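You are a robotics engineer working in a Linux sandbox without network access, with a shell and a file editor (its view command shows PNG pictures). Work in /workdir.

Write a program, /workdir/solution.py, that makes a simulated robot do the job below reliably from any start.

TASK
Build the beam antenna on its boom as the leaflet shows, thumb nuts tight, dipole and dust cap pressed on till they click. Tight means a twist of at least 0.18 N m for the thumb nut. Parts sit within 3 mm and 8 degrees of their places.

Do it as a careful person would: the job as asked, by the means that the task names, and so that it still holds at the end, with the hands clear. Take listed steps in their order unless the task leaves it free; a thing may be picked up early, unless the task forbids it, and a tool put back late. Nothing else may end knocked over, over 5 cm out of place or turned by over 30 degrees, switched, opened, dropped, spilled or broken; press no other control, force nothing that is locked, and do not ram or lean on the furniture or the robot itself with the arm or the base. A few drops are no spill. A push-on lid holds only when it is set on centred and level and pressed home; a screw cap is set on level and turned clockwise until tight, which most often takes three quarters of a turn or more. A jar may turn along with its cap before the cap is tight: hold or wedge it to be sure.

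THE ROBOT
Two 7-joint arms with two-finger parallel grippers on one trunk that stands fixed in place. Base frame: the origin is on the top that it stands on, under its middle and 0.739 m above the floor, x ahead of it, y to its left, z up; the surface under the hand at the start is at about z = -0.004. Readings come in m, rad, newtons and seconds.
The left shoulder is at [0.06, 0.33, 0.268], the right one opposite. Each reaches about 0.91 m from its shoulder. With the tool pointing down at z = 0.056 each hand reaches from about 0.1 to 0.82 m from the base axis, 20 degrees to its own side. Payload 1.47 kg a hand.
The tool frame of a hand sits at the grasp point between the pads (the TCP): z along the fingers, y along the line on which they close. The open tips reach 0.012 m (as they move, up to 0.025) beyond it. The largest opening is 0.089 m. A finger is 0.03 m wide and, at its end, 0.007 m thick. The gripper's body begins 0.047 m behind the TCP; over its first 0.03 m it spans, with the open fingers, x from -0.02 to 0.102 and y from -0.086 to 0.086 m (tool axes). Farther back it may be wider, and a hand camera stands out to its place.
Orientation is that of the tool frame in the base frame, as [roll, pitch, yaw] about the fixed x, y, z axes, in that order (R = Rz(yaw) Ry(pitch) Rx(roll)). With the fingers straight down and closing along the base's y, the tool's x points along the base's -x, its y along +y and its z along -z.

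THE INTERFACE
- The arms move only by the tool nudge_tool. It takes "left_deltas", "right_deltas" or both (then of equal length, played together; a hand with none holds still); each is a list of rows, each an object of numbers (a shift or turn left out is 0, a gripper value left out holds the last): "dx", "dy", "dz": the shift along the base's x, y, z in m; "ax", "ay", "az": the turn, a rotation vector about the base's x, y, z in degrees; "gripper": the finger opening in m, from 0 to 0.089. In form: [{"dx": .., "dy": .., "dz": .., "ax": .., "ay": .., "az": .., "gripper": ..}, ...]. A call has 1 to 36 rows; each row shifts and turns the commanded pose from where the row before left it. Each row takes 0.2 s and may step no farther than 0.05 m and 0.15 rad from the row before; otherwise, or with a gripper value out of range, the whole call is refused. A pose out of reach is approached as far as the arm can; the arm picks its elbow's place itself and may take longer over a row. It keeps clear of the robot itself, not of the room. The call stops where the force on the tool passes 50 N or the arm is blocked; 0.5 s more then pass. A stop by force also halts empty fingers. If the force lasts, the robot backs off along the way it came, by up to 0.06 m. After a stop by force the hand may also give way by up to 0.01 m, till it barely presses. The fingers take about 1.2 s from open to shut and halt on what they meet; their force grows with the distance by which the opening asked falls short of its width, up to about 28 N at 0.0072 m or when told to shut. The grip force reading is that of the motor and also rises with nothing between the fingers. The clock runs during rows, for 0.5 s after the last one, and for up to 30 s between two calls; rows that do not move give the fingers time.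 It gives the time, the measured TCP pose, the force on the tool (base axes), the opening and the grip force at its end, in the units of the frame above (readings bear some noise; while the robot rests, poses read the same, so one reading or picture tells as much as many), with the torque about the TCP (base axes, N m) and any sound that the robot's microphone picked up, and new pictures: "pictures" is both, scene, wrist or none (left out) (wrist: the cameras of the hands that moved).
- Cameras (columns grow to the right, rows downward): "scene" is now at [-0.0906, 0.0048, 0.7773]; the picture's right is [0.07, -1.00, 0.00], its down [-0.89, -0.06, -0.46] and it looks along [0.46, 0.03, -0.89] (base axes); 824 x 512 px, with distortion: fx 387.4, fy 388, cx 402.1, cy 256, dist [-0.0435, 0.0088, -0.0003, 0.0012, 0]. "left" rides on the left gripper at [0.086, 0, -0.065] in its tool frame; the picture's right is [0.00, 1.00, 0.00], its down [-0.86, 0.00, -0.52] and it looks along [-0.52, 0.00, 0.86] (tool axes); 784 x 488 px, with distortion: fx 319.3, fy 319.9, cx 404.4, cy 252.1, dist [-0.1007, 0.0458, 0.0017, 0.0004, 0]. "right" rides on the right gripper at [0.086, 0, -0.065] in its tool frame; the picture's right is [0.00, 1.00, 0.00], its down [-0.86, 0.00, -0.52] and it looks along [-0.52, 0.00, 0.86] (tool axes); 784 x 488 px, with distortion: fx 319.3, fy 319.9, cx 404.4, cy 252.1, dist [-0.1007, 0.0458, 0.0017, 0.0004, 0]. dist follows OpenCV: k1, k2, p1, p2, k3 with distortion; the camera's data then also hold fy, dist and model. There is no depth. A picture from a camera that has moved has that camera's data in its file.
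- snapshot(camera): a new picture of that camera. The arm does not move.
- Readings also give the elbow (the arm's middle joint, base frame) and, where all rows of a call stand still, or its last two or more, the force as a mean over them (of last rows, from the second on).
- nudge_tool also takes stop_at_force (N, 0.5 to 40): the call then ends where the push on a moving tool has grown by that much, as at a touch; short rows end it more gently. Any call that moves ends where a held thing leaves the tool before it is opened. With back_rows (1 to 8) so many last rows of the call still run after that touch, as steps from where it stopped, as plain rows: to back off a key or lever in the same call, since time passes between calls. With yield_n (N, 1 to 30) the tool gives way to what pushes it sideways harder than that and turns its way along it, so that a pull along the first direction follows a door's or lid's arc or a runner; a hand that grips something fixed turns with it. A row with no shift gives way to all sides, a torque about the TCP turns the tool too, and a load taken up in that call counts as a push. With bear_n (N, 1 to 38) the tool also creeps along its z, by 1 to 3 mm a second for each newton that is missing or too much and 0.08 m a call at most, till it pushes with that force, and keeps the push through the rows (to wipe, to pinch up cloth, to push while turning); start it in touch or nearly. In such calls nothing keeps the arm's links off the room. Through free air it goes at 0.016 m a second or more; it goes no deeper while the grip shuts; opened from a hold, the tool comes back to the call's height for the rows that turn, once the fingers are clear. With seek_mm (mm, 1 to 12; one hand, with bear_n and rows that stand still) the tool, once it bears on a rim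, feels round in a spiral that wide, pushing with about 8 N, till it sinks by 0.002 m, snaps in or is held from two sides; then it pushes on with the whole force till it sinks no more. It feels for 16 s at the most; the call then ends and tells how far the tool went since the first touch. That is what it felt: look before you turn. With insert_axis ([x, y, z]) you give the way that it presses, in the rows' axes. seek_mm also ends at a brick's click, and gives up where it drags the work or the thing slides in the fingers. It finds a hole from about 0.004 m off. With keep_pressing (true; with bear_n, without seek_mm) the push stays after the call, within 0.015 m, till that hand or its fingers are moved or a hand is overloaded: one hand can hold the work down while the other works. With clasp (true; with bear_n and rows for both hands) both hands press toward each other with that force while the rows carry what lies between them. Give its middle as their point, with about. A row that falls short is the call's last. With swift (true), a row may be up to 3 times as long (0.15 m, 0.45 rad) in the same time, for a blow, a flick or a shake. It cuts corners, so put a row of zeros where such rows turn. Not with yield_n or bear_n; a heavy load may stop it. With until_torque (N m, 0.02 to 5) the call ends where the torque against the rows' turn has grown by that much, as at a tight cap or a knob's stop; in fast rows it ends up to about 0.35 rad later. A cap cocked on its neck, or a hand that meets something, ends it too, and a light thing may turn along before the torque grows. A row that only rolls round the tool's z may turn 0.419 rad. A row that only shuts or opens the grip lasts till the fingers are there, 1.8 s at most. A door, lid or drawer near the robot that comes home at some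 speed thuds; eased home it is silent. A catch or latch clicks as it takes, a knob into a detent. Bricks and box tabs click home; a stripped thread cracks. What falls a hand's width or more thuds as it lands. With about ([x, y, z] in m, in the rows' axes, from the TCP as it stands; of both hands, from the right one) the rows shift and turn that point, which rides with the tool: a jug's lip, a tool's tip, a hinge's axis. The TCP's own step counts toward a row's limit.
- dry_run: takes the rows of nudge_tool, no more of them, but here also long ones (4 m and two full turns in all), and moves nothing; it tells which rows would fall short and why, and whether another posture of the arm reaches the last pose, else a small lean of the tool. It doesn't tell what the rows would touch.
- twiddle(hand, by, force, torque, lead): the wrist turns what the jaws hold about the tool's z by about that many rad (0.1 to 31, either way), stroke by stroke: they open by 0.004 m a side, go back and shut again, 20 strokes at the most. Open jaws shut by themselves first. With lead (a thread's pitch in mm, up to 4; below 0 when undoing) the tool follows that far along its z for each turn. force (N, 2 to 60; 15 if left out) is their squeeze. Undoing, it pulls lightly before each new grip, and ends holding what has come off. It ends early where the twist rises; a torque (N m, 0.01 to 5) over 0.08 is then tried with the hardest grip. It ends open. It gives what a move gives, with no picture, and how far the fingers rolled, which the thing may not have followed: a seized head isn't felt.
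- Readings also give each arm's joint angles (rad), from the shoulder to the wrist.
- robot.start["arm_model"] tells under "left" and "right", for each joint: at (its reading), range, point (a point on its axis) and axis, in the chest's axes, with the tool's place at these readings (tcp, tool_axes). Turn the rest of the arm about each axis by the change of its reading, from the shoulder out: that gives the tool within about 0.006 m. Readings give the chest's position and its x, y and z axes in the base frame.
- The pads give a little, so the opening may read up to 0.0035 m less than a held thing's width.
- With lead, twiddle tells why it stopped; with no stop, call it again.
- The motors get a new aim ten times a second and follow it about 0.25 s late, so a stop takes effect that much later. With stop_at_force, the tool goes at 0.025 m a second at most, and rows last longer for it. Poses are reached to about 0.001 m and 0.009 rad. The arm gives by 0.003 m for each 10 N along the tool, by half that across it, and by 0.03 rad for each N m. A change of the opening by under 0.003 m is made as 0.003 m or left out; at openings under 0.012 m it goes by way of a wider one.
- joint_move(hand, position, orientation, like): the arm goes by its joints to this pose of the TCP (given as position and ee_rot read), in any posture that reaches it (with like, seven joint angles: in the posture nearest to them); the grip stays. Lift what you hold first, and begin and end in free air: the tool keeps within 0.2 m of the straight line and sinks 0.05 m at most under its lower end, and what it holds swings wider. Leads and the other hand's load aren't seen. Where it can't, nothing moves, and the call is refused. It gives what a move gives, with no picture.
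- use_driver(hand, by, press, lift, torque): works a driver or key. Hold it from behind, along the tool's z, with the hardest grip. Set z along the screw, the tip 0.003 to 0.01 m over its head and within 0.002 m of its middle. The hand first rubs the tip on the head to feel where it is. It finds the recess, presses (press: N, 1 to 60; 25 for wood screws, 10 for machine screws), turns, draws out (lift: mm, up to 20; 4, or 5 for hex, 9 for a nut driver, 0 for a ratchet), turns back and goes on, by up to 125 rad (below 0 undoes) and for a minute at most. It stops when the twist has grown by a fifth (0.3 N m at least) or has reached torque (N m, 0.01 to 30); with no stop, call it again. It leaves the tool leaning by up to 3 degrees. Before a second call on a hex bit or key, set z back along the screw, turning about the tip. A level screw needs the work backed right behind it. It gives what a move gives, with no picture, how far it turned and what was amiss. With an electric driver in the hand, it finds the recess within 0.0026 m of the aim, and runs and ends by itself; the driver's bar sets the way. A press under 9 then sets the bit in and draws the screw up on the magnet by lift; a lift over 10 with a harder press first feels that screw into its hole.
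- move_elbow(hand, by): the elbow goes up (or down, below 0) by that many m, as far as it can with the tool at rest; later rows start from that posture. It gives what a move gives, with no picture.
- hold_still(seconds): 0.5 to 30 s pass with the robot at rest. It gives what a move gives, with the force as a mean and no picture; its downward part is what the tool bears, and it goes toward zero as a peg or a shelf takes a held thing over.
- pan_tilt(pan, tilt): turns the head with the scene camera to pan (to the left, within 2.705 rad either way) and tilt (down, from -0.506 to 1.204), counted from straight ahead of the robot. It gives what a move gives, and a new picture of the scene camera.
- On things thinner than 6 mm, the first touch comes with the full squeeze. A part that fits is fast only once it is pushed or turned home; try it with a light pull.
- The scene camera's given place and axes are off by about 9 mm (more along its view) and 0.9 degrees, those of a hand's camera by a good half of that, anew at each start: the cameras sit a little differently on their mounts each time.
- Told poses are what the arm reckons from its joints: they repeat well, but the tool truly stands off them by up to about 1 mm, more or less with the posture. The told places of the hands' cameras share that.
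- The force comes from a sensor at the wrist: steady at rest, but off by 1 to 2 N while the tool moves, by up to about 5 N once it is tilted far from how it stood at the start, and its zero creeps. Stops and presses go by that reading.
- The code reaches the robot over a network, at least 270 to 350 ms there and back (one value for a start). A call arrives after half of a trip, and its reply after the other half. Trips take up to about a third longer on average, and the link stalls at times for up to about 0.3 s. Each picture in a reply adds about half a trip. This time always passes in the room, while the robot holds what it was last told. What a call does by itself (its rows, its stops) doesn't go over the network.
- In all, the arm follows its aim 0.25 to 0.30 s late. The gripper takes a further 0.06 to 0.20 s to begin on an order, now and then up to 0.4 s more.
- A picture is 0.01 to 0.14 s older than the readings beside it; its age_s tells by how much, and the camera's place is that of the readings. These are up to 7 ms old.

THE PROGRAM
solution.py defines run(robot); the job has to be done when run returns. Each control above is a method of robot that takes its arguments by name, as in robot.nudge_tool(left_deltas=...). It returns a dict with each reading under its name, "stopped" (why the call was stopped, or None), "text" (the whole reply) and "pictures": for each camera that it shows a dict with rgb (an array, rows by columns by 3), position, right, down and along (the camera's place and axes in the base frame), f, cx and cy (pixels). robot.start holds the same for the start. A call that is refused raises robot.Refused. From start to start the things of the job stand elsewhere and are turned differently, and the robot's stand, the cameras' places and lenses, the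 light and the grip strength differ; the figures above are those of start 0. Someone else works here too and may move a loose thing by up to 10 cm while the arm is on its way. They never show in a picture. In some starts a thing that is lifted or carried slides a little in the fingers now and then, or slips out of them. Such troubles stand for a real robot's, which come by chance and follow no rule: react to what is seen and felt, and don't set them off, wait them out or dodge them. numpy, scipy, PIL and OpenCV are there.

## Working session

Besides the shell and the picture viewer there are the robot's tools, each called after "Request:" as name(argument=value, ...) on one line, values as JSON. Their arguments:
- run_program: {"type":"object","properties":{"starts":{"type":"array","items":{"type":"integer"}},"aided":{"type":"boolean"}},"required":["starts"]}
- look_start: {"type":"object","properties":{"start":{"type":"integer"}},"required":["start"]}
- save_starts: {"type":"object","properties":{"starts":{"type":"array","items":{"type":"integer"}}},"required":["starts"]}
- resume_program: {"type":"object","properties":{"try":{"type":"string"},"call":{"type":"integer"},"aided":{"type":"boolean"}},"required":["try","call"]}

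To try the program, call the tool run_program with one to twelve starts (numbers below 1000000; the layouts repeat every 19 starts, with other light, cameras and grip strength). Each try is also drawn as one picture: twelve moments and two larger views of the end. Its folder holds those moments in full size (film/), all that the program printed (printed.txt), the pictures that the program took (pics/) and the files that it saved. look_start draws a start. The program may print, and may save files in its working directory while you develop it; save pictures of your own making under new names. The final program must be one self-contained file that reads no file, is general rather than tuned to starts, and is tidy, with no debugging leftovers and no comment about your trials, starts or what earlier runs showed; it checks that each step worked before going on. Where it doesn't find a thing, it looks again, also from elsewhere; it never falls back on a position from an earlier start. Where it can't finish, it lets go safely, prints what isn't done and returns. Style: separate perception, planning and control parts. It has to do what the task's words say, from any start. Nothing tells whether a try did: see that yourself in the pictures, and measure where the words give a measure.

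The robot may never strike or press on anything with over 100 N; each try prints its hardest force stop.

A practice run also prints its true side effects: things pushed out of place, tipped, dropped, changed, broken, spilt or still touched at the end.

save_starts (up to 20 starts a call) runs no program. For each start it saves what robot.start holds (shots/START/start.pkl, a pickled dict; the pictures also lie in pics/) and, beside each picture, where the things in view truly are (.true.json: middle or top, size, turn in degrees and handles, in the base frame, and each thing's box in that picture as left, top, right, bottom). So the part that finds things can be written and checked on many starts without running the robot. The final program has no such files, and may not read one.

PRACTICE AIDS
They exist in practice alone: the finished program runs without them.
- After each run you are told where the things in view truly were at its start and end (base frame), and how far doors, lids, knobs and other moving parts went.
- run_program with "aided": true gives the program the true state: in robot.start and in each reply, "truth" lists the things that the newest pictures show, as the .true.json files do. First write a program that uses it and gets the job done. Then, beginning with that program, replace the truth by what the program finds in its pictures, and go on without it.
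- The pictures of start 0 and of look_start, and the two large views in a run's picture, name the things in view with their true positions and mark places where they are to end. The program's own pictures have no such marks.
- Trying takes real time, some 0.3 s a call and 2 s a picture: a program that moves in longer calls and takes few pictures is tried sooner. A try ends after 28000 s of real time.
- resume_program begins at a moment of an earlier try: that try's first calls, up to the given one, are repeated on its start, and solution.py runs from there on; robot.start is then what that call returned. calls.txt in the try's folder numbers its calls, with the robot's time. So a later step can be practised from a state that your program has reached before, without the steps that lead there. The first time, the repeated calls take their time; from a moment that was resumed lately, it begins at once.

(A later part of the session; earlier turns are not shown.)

View /workdir/pics/v.png

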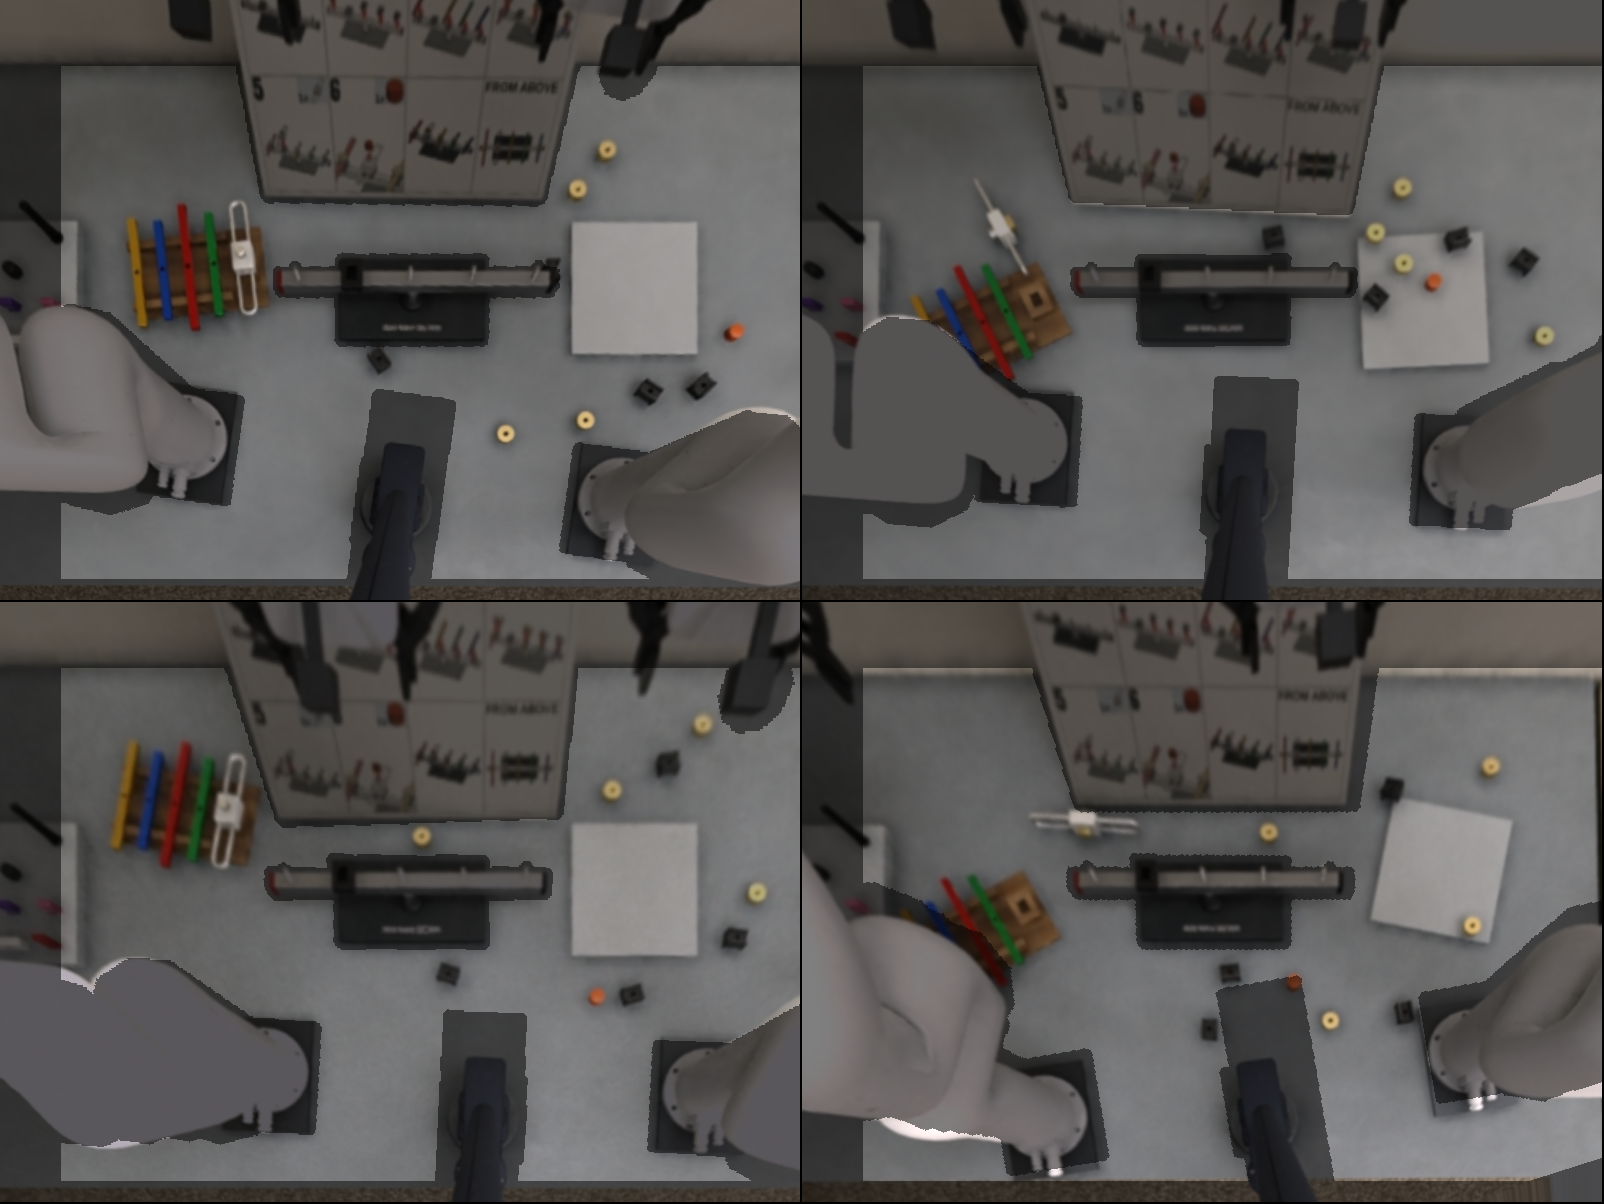

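```bash
cd /workdir && ls -la . src dev && wc -l src/*.py
```

```text
.:
total 64
drwxr-xr-x  8 agent agent  4096 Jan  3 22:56 .
drwxr-xr-x 22 root  root   4096 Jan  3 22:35 ..
drwxr-xr-x  2 agent agent  4096 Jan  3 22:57 dev
drwxr-xr-x  2 agent agent  4096 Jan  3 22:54 pics
drwxr-xr-x  8 agent agent  4096 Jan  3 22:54 runs
drwxr-xr-x 21 agent agent  4096 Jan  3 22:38 shots
-rw-r--r--  1 agent agent  6149 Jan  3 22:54 solution.py
drwxr-xr-x  2 agent agent  4096 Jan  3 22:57 src
drwxr-xr-x  3 agent agent  4096 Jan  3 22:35 start0
-rw-r--r--  1 agent agent 17573 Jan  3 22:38 truths.txt

dev:
total 76
drwxr-xr-x 2 agent agent 4096 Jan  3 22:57 .
drwxr-xr-x 8 agent agent 4096 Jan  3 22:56 ..
-rw-r--r-- 1 agent agent 2933 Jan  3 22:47 ba.py
-rw-r--r-- 1 agent agent 3331 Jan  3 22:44 base0.py
-rw-r--r-- 1 agent agent 5233 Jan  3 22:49 dims.py
-rw-r--r-- 1 agent agent 1024 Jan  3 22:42 k0.py
-rw-r--r-- 1 agent agent 2047 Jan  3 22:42 kin0.py
-rw-r--r-- 1 agent agent 1838 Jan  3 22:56 lib.py
-rw-r--r-- 1 agent agent  946 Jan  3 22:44 mont.py
-rw-r--r-- 1 agent agent  492 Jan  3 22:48 mounts.pkl
-rw-r--r-- 1 agent agent 1730 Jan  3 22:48 ortho.py
-rw-r--r-- 1 agent agent  842 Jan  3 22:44 t1.py
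-rw-r--r-- 1 agent agent  739 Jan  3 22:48 t2.py
-rw-r--r-- 1 agent agent 1460 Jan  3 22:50 t3.py
-rw-r--r-- 1 agent agent  913 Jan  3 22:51 t4.py
-rw-r--r-- 1 agent agent 1382 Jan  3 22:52 t5.py
-rw-r--r-- 1 agent agent 1572 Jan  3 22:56 t6.py
-rw-r--r-- 1 agent agent 1612 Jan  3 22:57 t7.py

src:
total 84
drwxr-xr-x 2 agent agent  4096 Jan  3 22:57 .
drwxr-xr-x 8 agent agent  4096 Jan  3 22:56 ..
-rw-r--r-- 1 agent agent  2071 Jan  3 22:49 a_head.py
-rw-r--r-- 1 agent agent  9756 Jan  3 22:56 b_shapes.py
-rw-r--r-- 1 agent agent  1655 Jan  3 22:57 b_skinds.py
-rw-r--r-- 1 agent agent  9818 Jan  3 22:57 c_view.py
-rw-r--r-- 1 agent agent  5390 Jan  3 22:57 d_find.py
-rw-r--r-- 1 agent agent   984 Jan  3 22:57 d_scene.py
-rw-r--r-- 1 agent agent  5895 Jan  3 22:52 e_arm.py
-rw-r--r-- 1 agent agent 12840 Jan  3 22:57 f_plan.py
-rw-r--r-- 1 agent agent  6024 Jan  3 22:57 g_control.py
   89 src/a_head.py
  203 src/b_shapes.py
   35 src/b_skinds.py
  194 src/c_view.py
  108 src/d_find.py
   20 src/d_scene.py
  112 src/e_arm.py
  250 src/f_plan.py
  159 src/g_control.py
 1170 total
```

```bash
cd /workdir && cat src/a_head.py src/b_shapes.py src/b_skinds.py
```

```text
"""Builds the beam antenna: saddles, elements, thumb nuts, dipole and dust cap.

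Parts of this file: geometry, shapes, perception, planning, control, the job.
Lengths are in metres, angles in radians, and poses are 4 x 4 matrices.
"""
import itertools

import cv2
import numpy as np
from scipy.spatial import ConvexHull
from scipy.spatial.transform import Rotation

# ======================================================================
# Geometry
# ======================================================================

MM = 0.001
DEG = np.pi / 180
X, Y, Z = np.eye(3)


def unit(v):
    v = np.asarray(v, float)
    return v / np.maximum(np.linalg.norm(v, axis=-1, keepdims=True), 1e-12)


def length(v):
    return np.linalg.norm(v, axis=-1)


def turn(vector):
    """Rotation matrix of a rotation vector."""
    return Rotation.from_rotvec(vector).as_matrix()


def turn_vector(matrix):
    return Rotation.from_matrix(matrix).as_rotvec()


def angle_between(a, b):
    return np.arccos(np.clip((unit(a) * unit(b)).sum(-1), -1, 1))


def align(a, b):
    """The shortest rotation that takes direction a to direction b."""
    axis = np.cross(a, b)
    if length(axis) < 1e-9:
        axis = np.cross(a, [0.6, 0.48, 0.64])
    return turn(unit(axis) * angle_between(a, b))


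def pose(place=(0, 0, 0), axes=np.eye(3)):
    matrix = np.eye(4)
    matrix[:3, :3], matrix[:3, 3] = axes, place
    return matrix


def inverse(p):
    return pose(-p[:3, :3].T @ p[:3, 3], p[:3, :3].T)


def apply(p, points):
    return np.asarray(points) @ p[:3, :3].T + p[:3, 3]


def shifted(p, by):
    return pose(p[:3, 3] + by, p[:3, :3])


def stepped(p, step):
    """The pose after a shift and a turn, both given in its own axes."""
    return p @ pose(step[:3], turn(step[3:]))


def step_between(a, b):
    d = inverse(a) @ b
    return np.r_[d[:3, 3], turn_vector(d[:3, :3])]


def heading(v):
    return np.arctan2(v[1], v[0])


def bearing(angle):
    return np.array([np.cos(angle), np.sin(angle), 0.0])


def wrap(angle):
    return (angle + np.pi) % (2 * np.pi) - np.pi


# ======================================================================
# Shapes: what the things look like (measures in mm)
# ======================================================================

# Weights of red, green and blue that are higher on a material than around it.
TINTS = {
    "black": (-0.33, -0.34, -0.33),
    "white": (0.33, 0.34, 0.33),
    "brass": (0.6, 0.5, -0.95),
    "orange": (0.9, -0.5, -0.4),
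    "red": (0.8, -1.1, 0.3),
    "gold": (0.3, 0.7, -1.0),
    "green": (-1.0, 1.1, -0.1),
    "blue": (-0.9, -0.1, 1.0),
}


def block(x, y, z, rounding=0.0):
    """Corners of a block with the given ranges, its edges rounded."""
    corners = np.array(list(itertools.product(x, y, z)), float)
    if not rounding:
        return corners
    out = np.sign(corners - corners.mean(0))
    cuts = 0.586 * rounding * (1 - np.eye(3))
    return (corners[:, None] - out[:, None] * cuts).reshape(-1, 3)


def rod(a, b, radius, sides=24):
    """Corners of a round bar from a to b."""
    angles = np.arange(sides) * 2 * np.pi / sides
    ring = np.c_[np.cos(angles), np.sin(angles), 0 * angles] @ align(Z, np.subtract(b, a)).T
    return np.r_[a + radius * ring, b + radius * ring]


class Shape:
    """Convex pieces, each of one material, with points sampled along their edges.

    A piece without a material hides others but gives no edges. A disc is
    (middle, outward axis, radius, material): a hole or a bright round face.
    """

    def __init__(self, pieces, discs=(), spacing=1.5):
        self.pieces = [np.asarray(corners, float) * MM for corners, _ in pieces]
        self.materials = [material for _, material in pieces]
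        self.corners = np.concatenate(self.pieces)
        self.radius = length(self.corners).max()
        hulls = [ConvexHull(p) for p in self.pieces]
        planes = [np.unique(h.equations.round(7), axis=0) for h in hulls]
        self.planes = np.concatenate(planes)
        self.first_plane = np.cumsum([0] + [len(p) for p in planes[:-1]])
        rows = []
        for hull, material in zip(hulls, self.materials):
            if material:
                rows += self._edge_rows(hull, TINTS[material], spacing * MM)
        rows = np.array(rows)
        outside = rows[:, :3] + 0.2 * MM * unit(rows[:, 6:9] + rows[:, 9:12])
        rows = list(rows[self.distance(outside) > 0])
        for middle, axis, radius, material in discs:
            count = round(2 * np.pi * radius / min(spacing, 1.5))
            for spoke in rod(np.zeros(3), axis, 1.0, count)[:count]:
                rows.append(np.r_[(middle + radius * spoke) * MM, np.cross(axis, spoke),
                                  axis, spoke, TINTS[material], 1])
        rows = np.array(rows)
        self.points, self.along, self.face_a, self.face_b, self.tint = np.split(rows[:, :15], 5, 1)
        self.on_disc = rows[:, 15] > 0
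        tints = np.array([TINTS.get(m, (0, 0, 0)) for m in self.materials])
        self.alike = (self.tint[:, None] == tints).all(2)

    @staticmethod
    def _edge_rows(hull, tint, spacing):
        rows = []
        for i, neighbours in enumerate(hull.neighbors):
            for k, j in enumerate(neighbours):
                face_a, face_b = hull.equations[[i, j], :3]
                if j > i and face_a @ face_b < 0.9999:
                    a, b = hull.points[np.delete(hull.simplices[i], k)]
                    count = round(length(b - a) / spacing)
                    rows += [np.r_[a + (b - a) * (n + 0.5) / count, unit(b - a), face_a, face_b, tint, 0]
                             for n in range(count)]
        return rows

    def distance(self, points):
        """About how far points lie outside the shape."""
        heights = points @ self.planes[:, :3].T + self.planes[:, 3]
        return np.maximum.reduceat(heights, self.first_plane, 1).min(1)

    def crossings(self, eye, points):
        """Where the lines from eye (0) through points (1) enter each piece; inf for a miss."""
        height = self.planes[:, :3] @ eye + self.planes[:, 3]
        slope = (points - eye) @ self.planes[:, :3].T
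        at = -height / np.where(np.abs(slope) < 1e-12, 1e-12, slope)
        enter = np.maximum.reduceat(np.where(slope < 0, at, 0), self.first_plane, 1)
        leave = np.minimum.reduceat(np.where(slope < 0, np.inf, at), self.first_plane, 1)
        return np.where(enter < leave, enter, np.inf)

    def outline(self, eye):
        """Numbers of the edge points on the outline seen from eye, and their outward directions."""
        sight = unit(eye - self.points)
        facing_a, facing_b = (self.face_a * sight).sum(1), (self.face_b * sight).sum(1)
        index = np.flatnonzero(np.where(self.on_disc, facing_a > 0.3, facing_a * facing_b < 0))
        out = unit(np.cross(self.along[index], sight[index]))
        disc = self.on_disc[index]
        away = self.face_b[index] + ~disc[:, None] * self.face_a[index]
        out *= np.sign((out * away).sum(1))[:, None]
        beside = self.points[index] + 0.5 * MM * np.where(disc[:, None], self.face_a[index], out)
        at = self.crossings(eye, beside)
        hidden = (at < 1).any(1)
        blends = (np.isfinite(at) & self.alike[index]).any(1) & ~disc
        return index[~hidden & ~blends], out[~hidden & ~blends]


def tip_reach(opening):
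    """How far the finger tips stand beyond the TCP; they swing out on their links as they shut."""
    return np.sqrt(0.055 ** 2 - (opening / 2 - 0.009) ** 2) - 0.0297


def prism(profile, axis, ends):
    """Corners of a flat profile drawn out along an axis."""
    return np.array([np.insert(p, axis, end) for p in np.array(profile, float) for end in ends])


def finger_plate(half_width, faces, root, tip, rounding):
    arc = np.linspace(0, np.pi / 2, 4)
    profile = [(side * (half_width - rounding + rounding * np.cos(a)), tip - rounding + rounding * np.sin(a))
               for side in (1, -1) for a in arc]
    return prism(profile + [(half_width, root), (-half_width, root)], 1, faces)


def finger_pieces(opening):
    """Both fingers in the tool's axes."""
    half, tip = opening / MM / 2, tip_reach(opening) / MM
    pieces = []
    for side in (1, -1):
        def faces(a, b):
            return side * (half + a), side * (half + b)
        pieces += [(finger_plate(14.8, faces(0, 3), tip - 42, tip - 1.6, 3.2), "black"),
                   (finger_plate(15.1, faces(2.2, 7.45), tip - 44, tip, 3.2), "black"),
                   (finger_plate(8, faces(6, 13.7), tip - 44, tip - 7.6, 7), "black"),
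                   (block((-12, 17), faces(-1, 22), (tip - 60, tip - 38)), None),
                   (block((-12, 12), faces(-1, 42), (tip - 80, tip - 50)), None)]
    return pieces


STUD_PLACES = (-163, -8, 77, 162)
STUD_TOP = 96
BOOM_TOP = 70
SOCKET_PLACE = -88
SOCKET_TOP = 84.3
ELEMENT_LENGTHS = {"red": 186, "gold": 160, "green": 153, "blue": 146}


def boom_shape():
    """x runs from the red end to the black end; the origin is under the middle, on the bench."""
    return Shape([(block((-186.4, 186.2), (-9.85, 9.85), (BOOM_TOP - 0.3, BOOM_TOP)), "white"),
                  (block((-186.4, 186.2), (-9.3, 9.3), (50, BOOM_TOP - 0.3)), None),
                  (block((-193.7, -186.4), (-10.5, 10.5), (49.5, 70.5)), "red"),
                  (block((186.2, 193.1), (-10.5, 10.5), (49.5, 70.5)), "black"),
                  (block((SOCKET_PLACE - 14.6, SOCKET_PLACE + 14.8), (-19.6, 19.6), (BOOM_TOP, SOCKET_TOP), 1), "black"),
                  (block((-112.5, 107), (-59.6, 59.6), (0, 14.9), 2), "black"),
                  (rod((-3, 0, 15), (-3, 0, 50), 12, 12), None)]
                 + [(rod((x, 0, BOOM_TOP), (x, 0, STUD_TOP - 0.4), 2.8, 12), "white") for x in STUD_PLACES],
                 spacing=2.5)


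def saddle_shape():
    """Two legs that straddle the boom, and above them a groove along y."""
    pieces = [(block((-11.85, 11.85), (-14.8, 14.8), (-2.6, 6.6)), "black")]
    for side in (1, -1):
        leg = [(10.5, -2), (10.5, -8), (12.7, -10.4), (14.2, -10.4), (14.7, -9), (14.7, -2)]
        rib = [(6.3, 6), (6.3, 8.6), (8.4, 10.7), (11.3, 10.7), (11.8, 10), (11.8, 6)]
        pieces += [(prism(np.array(leg) * (side, 1), 0, (-11.7, 11.7)), "black"),
                   (prism(np.array(rib) * (side, 1), 1, (-14.7, 14.7)), "black")]
    return Shape(pieces, [(6.6 * Z, Z, 3.4, "black"), (-2.6 * Z, -Z, 3.4, "black")])


def dipole_shape():
    """A box with the plug below, the connector above and the loop along y."""
    pieces = [(block((-14.6, 14.6), (-19.85, 19.85), (-10.3, 9.5), 3), "white"),
              (block((-5.9, 5.9), (-9.9, 9.9), (-19.3, -9), 1), "brass"),
              (rod(9 * Z, 18.8 * Z, 6.9), "white")]
    for side in (1, -1):
        bend = [(10.5 * np.cos(a), side * (73 + 10.5 * np.sin(a)), -0.5) for a in np.linspace(0, np.pi, 5)]
        path = np.array([(10.5, side * 19, -0.5)] + bend + [(-10.5, side * 19, -0.5)])
        pieces += [(rod(a, b, 2, 8), "white") for a, b in zip(path, path[1:])]
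    return Shape(pieces, spacing=2.5)


def element_shape(colour):
    half = ELEMENT_LENGTHS[colour] / 2
    return Shape([(block((-5.85, 5.85), (0.2 - half, half - 0.2), (-3.85, 3.85)), colour)],
                 [(3.85 * side * Z, side * Z, 3.4, "black") for side in (1, -1)], spacing=2.5)


BOOM = boom_shape()
SADDLE = saddle_shape()
DIPOLE = dipole_shape()
NUT = Shape([(rod(-3 * Z, 7 * Z, 12.75, 48), "brass"), (rod(-7 * Z, -3 * Z, 6.5), "brass")],
            [(7 * Z, Z, 12.65, "white"), (7 * Z, Z, 3.1, "black"), (-7 * Z, -Z, 3.1, "black")])
CAP = Shape([(rod(-7.3 * Z, 7.3 * Z, 10.2, 48), "orange")])
LEAFLET = Shape([(prism([(-96, 2), (-95, 1), (43, 264), (44, 263)], 0, (-210, 210)), "white")], spacing=8)
BOARD = Shape([(block((-95, 95), (-100, 100), (7.5, 8)), "white")], spacing=6)


class Kind:
    """A sort of part.

    jaws lists the part's axes along which it can be gripped, each with its width;
    tips is the height of the finger tips over the part's origin in a grip from above;
    rests are the ways it can lie; spins is how many turns about z look the same (0: all).
    """

    def __init__(self, name, shape, colour, jaws, tips, rests, spins):
        self.name, self.shape, self.colour, self.spins = name, shape, colour, spins
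        self.jaws = [(side * axis, width * MM) for axis, width in jaws for side in (1, -1)]
        self.tips = tips * MM
        self.rests = [turn(np.multiply(rest, DEG)) for rest in rests]
        self.long = shape.radius > 0.05

    def alikes(self, place):
        """The poses that cannot be told from this one."""
        count = self.spins or 24
        return [place @ pose(axes=turn(2 * np.pi * i / count * Z)) for i in range(count)]


def round_jaws(width):
    return [(bearing(a * DEG), width) for a in range(0, 180, 15)]


SADDLES = Kind("saddle", SADDLE, "black", [(X, 24), (Y, 30)], -1.5,
               [(0, 0, 0), (0, 90, 0), (90, 0, 0), (180, 0, 0), (18, 0, 0)], 2)
NUTS = Kind("thumb nut", NUT, "brass", round_jaws(26), -4, [(0, 0, 0), (180, 0, 0), (35, 0, 0), (90, 0, 0)], 0)
CAPS = Kind("dust cap", CAP, "orange", round_jaws(21), -3.5, [(0, 0, 0), (30, 0, 0), (90, 0, 0)], 0)
DIPOLES = Kind("dipole", DIPOLE, "white", [(X, 30)], -6.5,
               [(0, a, 0) for a in (0, 90, -90, 40, -40, 135, -135, 180)], 2)
ELEMENTS = [Kind(colour + " element", element_shape(colour), colour, [(X, 12)], -2.5, [(0, 0, 0), (0, 90, 0)], 2)
            for colour in ELEMENT_LENGTHS]
```

```bash
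cd /workdir && cat src/c_view.py src/d_scene.py
```

```text
# ======================================================================
# Perception
# ======================================================================

class View:
    """A picture and its camera. mount is how the camera truly sits, from where it is told to be."""

    def __init__(self, picture, mount=np.eye(4)):
        self.rgb = cv2.GaussianBlur(np.asarray(picture["rgb"], np.float32), (0, 0), 0.7)
        axes = np.stack([picture["right"], picture["down"], picture["along"]], 1)
        self.told = pose(picture["position"], turn(turn_vector(axes)))
        self.pose = self.told @ mount
        self.focal = np.array([picture["f"], picture.get("fy", picture["f"])])
        self.centre = np.array([picture["cx"], picture["cy"]])
        self.dist = np.asarray(picture.get("dist", np.zeros(5)), float)
        self.blocked = np.zeros(self.rgb.shape[:2], np.uint8)

    @property
    def eye(self):
        return self.pose[:3, 3]

    def _distort(self, xy):
        k1, k2, p1, p2, k3 = self.dist
        x, y = xy[..., 0], xy[..., 1]
        r2 = np.minimum(x * x + y * y, 3.0)
        gain = 1 + r2 * (k1 + r2 * (k2 + r2 * k3))
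        return np.stack([x * gain + 2 * p1 * x * y + p2 * (r2 + 2 * x * x),
                         y * gain + 2 * p2 * x * y + p1 * (r2 + 2 * y * y)], -1)

    def project(self, points):
        seen = (np.asarray(points) - self.eye) @ self.pose[:3, :3]
        xy = np.clip(seen[..., :2] / np.maximum(seen[..., 2:], 0.005), -8, 8)
        return self._distort(xy) * self.focal + self.centre

    def ray(self, pixels):
        goal = (np.asarray(pixels, float) - self.centre) / self.focal
        xy = goal.copy()
        for _ in range(12):
            xy += 0.8 * (goal - self._distort(xy))
        return unit(np.concatenate([xy, np.ones_like(xy[..., :1])], -1)) @ self.pose[:3, :3].T

    def on_level(self, pixels, height):
        """Where the pixels' rays reach that height."""
        ray = self.ray(pixels)
        return self.eye + ray * (height - self.eye[2]) / np.minimum(ray[..., 2:], -1e-3)

    def shows(self, pixels, margin=3):
        """Which pixels lie in the picture and are not covered."""
        size = np.array(self.blocked.shape[::-1])
        inside = ((pixels >= margin) & (pixels < size - 1 - margin)).all(-1)
        at = np.clip(np.round(pixels), 0, size - 1).astype(int)
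        return inside & (self.blocked[at[..., 1], at[..., 0]] == 0)

    def sample(self, pixels, image=None):
        pixels = np.asarray(pixels, np.float32)
        return cv2.remap(self.rgb if image is None else image, pixels[..., 0], pixels[..., 1],
                         cv2.INTER_LINEAR, borderMode=cv2.BORDER_REPLICATE)

    def silhouette(self, pieces, place, grow=0):
        """Mask of the pixels that convex pieces cover."""
        mask = np.zeros_like(self.blocked)
        for piece in pieces:
            points = apply(place, piece)
            points = points[unit(points - self.eye) @ self.pose[:3, 2] > 0.15]
            if len(points) < 3:
                continue
            rim = cv2.convexHull(np.round(16 * self.project(points)).astype(np.int32))
            cv2.fillConvexPoly(mask, rim, 1, shift=4)
            if grow:
                cv2.polylines(mask, [rim], True, 1, 2 * grow, shift=4)
        return mask

    def cover(self, middles, radii):
        """Marks what lies behind these balls as covered."""
        rings = [rod(m, m + MM * unit(m - self.eye), 1.15 * r, 10) for m, r in zip(middles, radii) if r > 0.01]
        self.blocked |= self.silhouette(rings, np.eye(4))


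class Edges:
    """A shape's outline in one view, and how far from it the picture has matching edges."""

    def __init__(self, view, shape, place, reach):
        index, out = shape.outline(apply(inverse(place), view.eye))
        points = apply(place, shape.points[index])
        pixels = view.project(points)
        keep = view.shows(pixels)
        index, out, self.points, self.pixels = index[keep], out[keep], points[keep], pixels[keep]
        slopes = np.stack([view.project(self.points + 1e-4 * d) - self.pixels for d in (X, Y, Z)], 2) / 1e-4
        along = np.einsum("nij,nj->ni", slopes, shape.along[index] @ place[:3, :3].T)
        away = np.einsum("nij,nj->ni", slopes, out @ place[:3, :3].T)
        self.normal = unit(along[:, ::-1] * [1, -1])
        self.normal *= np.sign((self.normal * away).sum(1))[:, None]
        self.slope = np.einsum("ni,nij->nj", self.normal, slopes)
        self.miss, self.strength = np.zeros((2, len(index)))
        if len(index):
            self._search(view, shape.tint[index], reach)

    def _search(self, view, tint, reach):
        offsets = np.arange(-2 * reach - 2, 2 * reach + 3) / 2
        colours = view.sample(self.pixels[:, None] + offsets[:, None] * self.normal[:, None])
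        profile = np.einsum("nsc,nc->ns", colours, tint)
        fall, offsets = profile[:, :-2] - profile[:, 2:], offsets[1:-1]
        peaks = (fall[:, 1:-1] >= fall[:, :-2]) & (fall[:, 1:-1] > fall[:, 2:])
        merit = peaks * np.sqrt(np.maximum(fall[:, 1:-1], 0)) / (1 + (offsets[1:-1] / reach) ** 2)
        best, rows = merit.argmax(1) + 1, np.arange(len(fall))
        before, top, after = fall[rows, best - 1], fall[rows, best], fall[rows, best + 1]
        self.miss = offsets[best] + np.clip(0.25 * (after - before) / np.maximum(2 * top - before - after, 1e-6), -0.25, 0.25)
        self.strength = np.clip((merit.max(1) ** 2 - 2.0) / 6.0, 0, 1)

    def weights(self, reach):
        return self.strength / (1 + (self.miss / (0.35 * reach)) ** 2) / (0.5 * reach) ** 2

    def by_step(self, frame):
        """How the outline moves for a small step of all its points in the axes of frame."""
        axes = frame[:3, :3]
        return np.c_[self.slope @ axes, np.cross(self.points - frame[:3, 3], self.slope) @ axes]


def leeway(shifts, turns, axes=np.eye(3)):
    """Stiffness of a guess that may be off by so many mm along, and degrees about, the axes."""
    spread = np.r_[np.broadcast_to(shifts, 3) * MM, np.broadcast_to(turns, 3) * DEG]
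    both = np.kron(np.eye(2), axes)
    return both / spread ** 2 @ both.T


def fit_pose(views, shape, guess, stiffness, reaches=(8, 8, 5, 5, 3, 3, 2, 2)):
    """Moves a shape from the guess onto its edges in the views, searching so many pixels in each round."""
    place = guess
    for reach in reaches:
        normal, push = stiffness.copy(), -stiffness @ step_between(guess, place)
        for view in views:
            edges = Edges(view, shape, place, reach)
            slope = edges.by_step(place)
            weighted = slope.T * edges.weights(reach)
            normal += weighted @ slope
            push += weighted @ edges.miss
        place = stepped(place, np.linalg.solve(normal, push))
    return place


def support(views, shape, place):
    """The share of a shape's outline that the views bear out."""
    found = [Edges(view, shape, place, 3) for view in views]
    votes = np.concatenate([e.strength * np.exp(-(e.miss / 1.5) ** 2) for e in found])
    return votes.sum() / (len(votes) + 3)


def scan(view, shape, middle, spans, step, turn_span, turn_step):
    """Tries a grid of level shifts and turns around a pose; gives the best pose and its merit up to 1."""
    shifts = np.array(list(itertools.product(*[np.arange(-s, s + step / 2, step) for s in spans], [0])))
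    best, best_merit = middle, -np.inf
    for angle in np.arange(-turn_span, turn_span + turn_step / 2, turn_step):
        place = pose(middle[:3, 3], turn(angle * Z) @ middle[:3, :3])
        index, out = shape.outline(apply(inverse(place), view.eye))
        some = slice(None, None, max(1, len(index) // 60))
        points, out = apply(place, shape.points[index[some]]), 0.8 * step * out[some] @ place[:3, :3].T
        inner, outer = view.project(points - out + shifts[:, None]), view.project(points + out + shifts[:, None])
        contrast = ((view.sample(inner) - view.sample(outer)) * shape.tint[index[some]]).sum(2)
        merits = (np.tanh(contrast / 20) * view.shows(inner)).mean(1)
        if merits.max() > best_merit:
            best, best_merit = shifted(place, shifts[merits.argmax()]), merits.max()
    return best, best_merit


def calibrate(views, tools, opening, boom):
    """Finds a hand camera's true mount, and the boom, from views of the boom and of the hand's own fingers."""
    fingers = Shape(finger_pieces(opening))
    mount, level = np.eye(4), boom
    stiffness = np.zeros((12, 12))
    stiffness[:6, :6], stiffness[6:, 6:] = leeway(6, 0.5), leeway(30, (0.02, 0.02, 5))
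    rounds = [(reach, False) for reach in (30, 20, 12, 8, 4)] + [(reach, True) for reach in (14, 14, 10, 7, 5, 3, 3, 2, 2)]
    for reach, with_boom in rounds:
        normal = stiffness.copy()
        push = -stiffness @ np.r_[step_between(np.eye(4), mount), step_between(level, boom)]
        for view, tool in zip(views, tools):
            view.pose = view.told @ mount
            view.blocked[:] = 0
            edges = Edges(view, fingers, tool, min(reach, 3) if with_boom else reach)
            terms = [(edges, np.c_[-edges.by_step(view.pose), np.zeros((len(edges.miss), 6))], 0.3)]
            if with_boom:
                view.blocked = view.silhouette(fingers.pieces, tool, 6)
                edges = Edges(view, BOOM, boom, reach)
                terms.append((edges, np.c_[-edges.by_step(view.pose), edges.by_step(boom)], 1.0))
            for edges, slope, share in terms:
                weighted = slope.T * edges.weights(reach) * share
                normal += weighted @ slope
                push += weighted @ edges.miss
        step = np.linalg.solve(normal, push)
        mount, boom = stepped(mount, step[:6]), stepped(boom, step[6:])
    for view in views:
        view.pose = view.told @ mount
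    return mount, boom


def find_boom(view):
    """The boom ahead of the robot, from the head camera; None if it does not show."""
    ahead = pose([0.35, 0, -4 * MM], turn(-np.pi / 2 * Z))
    boom, merit = scan(view, BOOM, ahead, (0.15, 0.3), 8 * MM, 27 * DEG, 3 * DEG)
    return fit_pose([view], BOOM, boom, leeway((10, 10, 1), (0.1, 0.1, 3)), (5, 3, 2, 2)) if merit > 0.45 else None


def level_on_boom(view, boom):
    """Corrects the head camera's pose so that it sees the boom where it is known to be."""
    seen, _ = scan(view, BOOM, boom, (0.048, 0.048), 4 * MM, 3 * DEG, 1.5 * DEG)
    seen = fit_pose([view], BOOM, seen, leeway(10, (0.3, 0.3, 2)), (4, 3, 2, 2))
    view.pose = boom @ inverse(seen) @ view.pose


def find_flat(view, shape, around, spans):
    """A large thing that stands level on the bench near a pose."""
    place, _ = scan(view, shape, around, spans, 6 * MM, 15 * DEG, 2.5 * DEG)
    return fit_pose([view], shape, place, leeway((6, 6, 0.1), (0.01, 0.01, 3)), (4, 3, 2))
```

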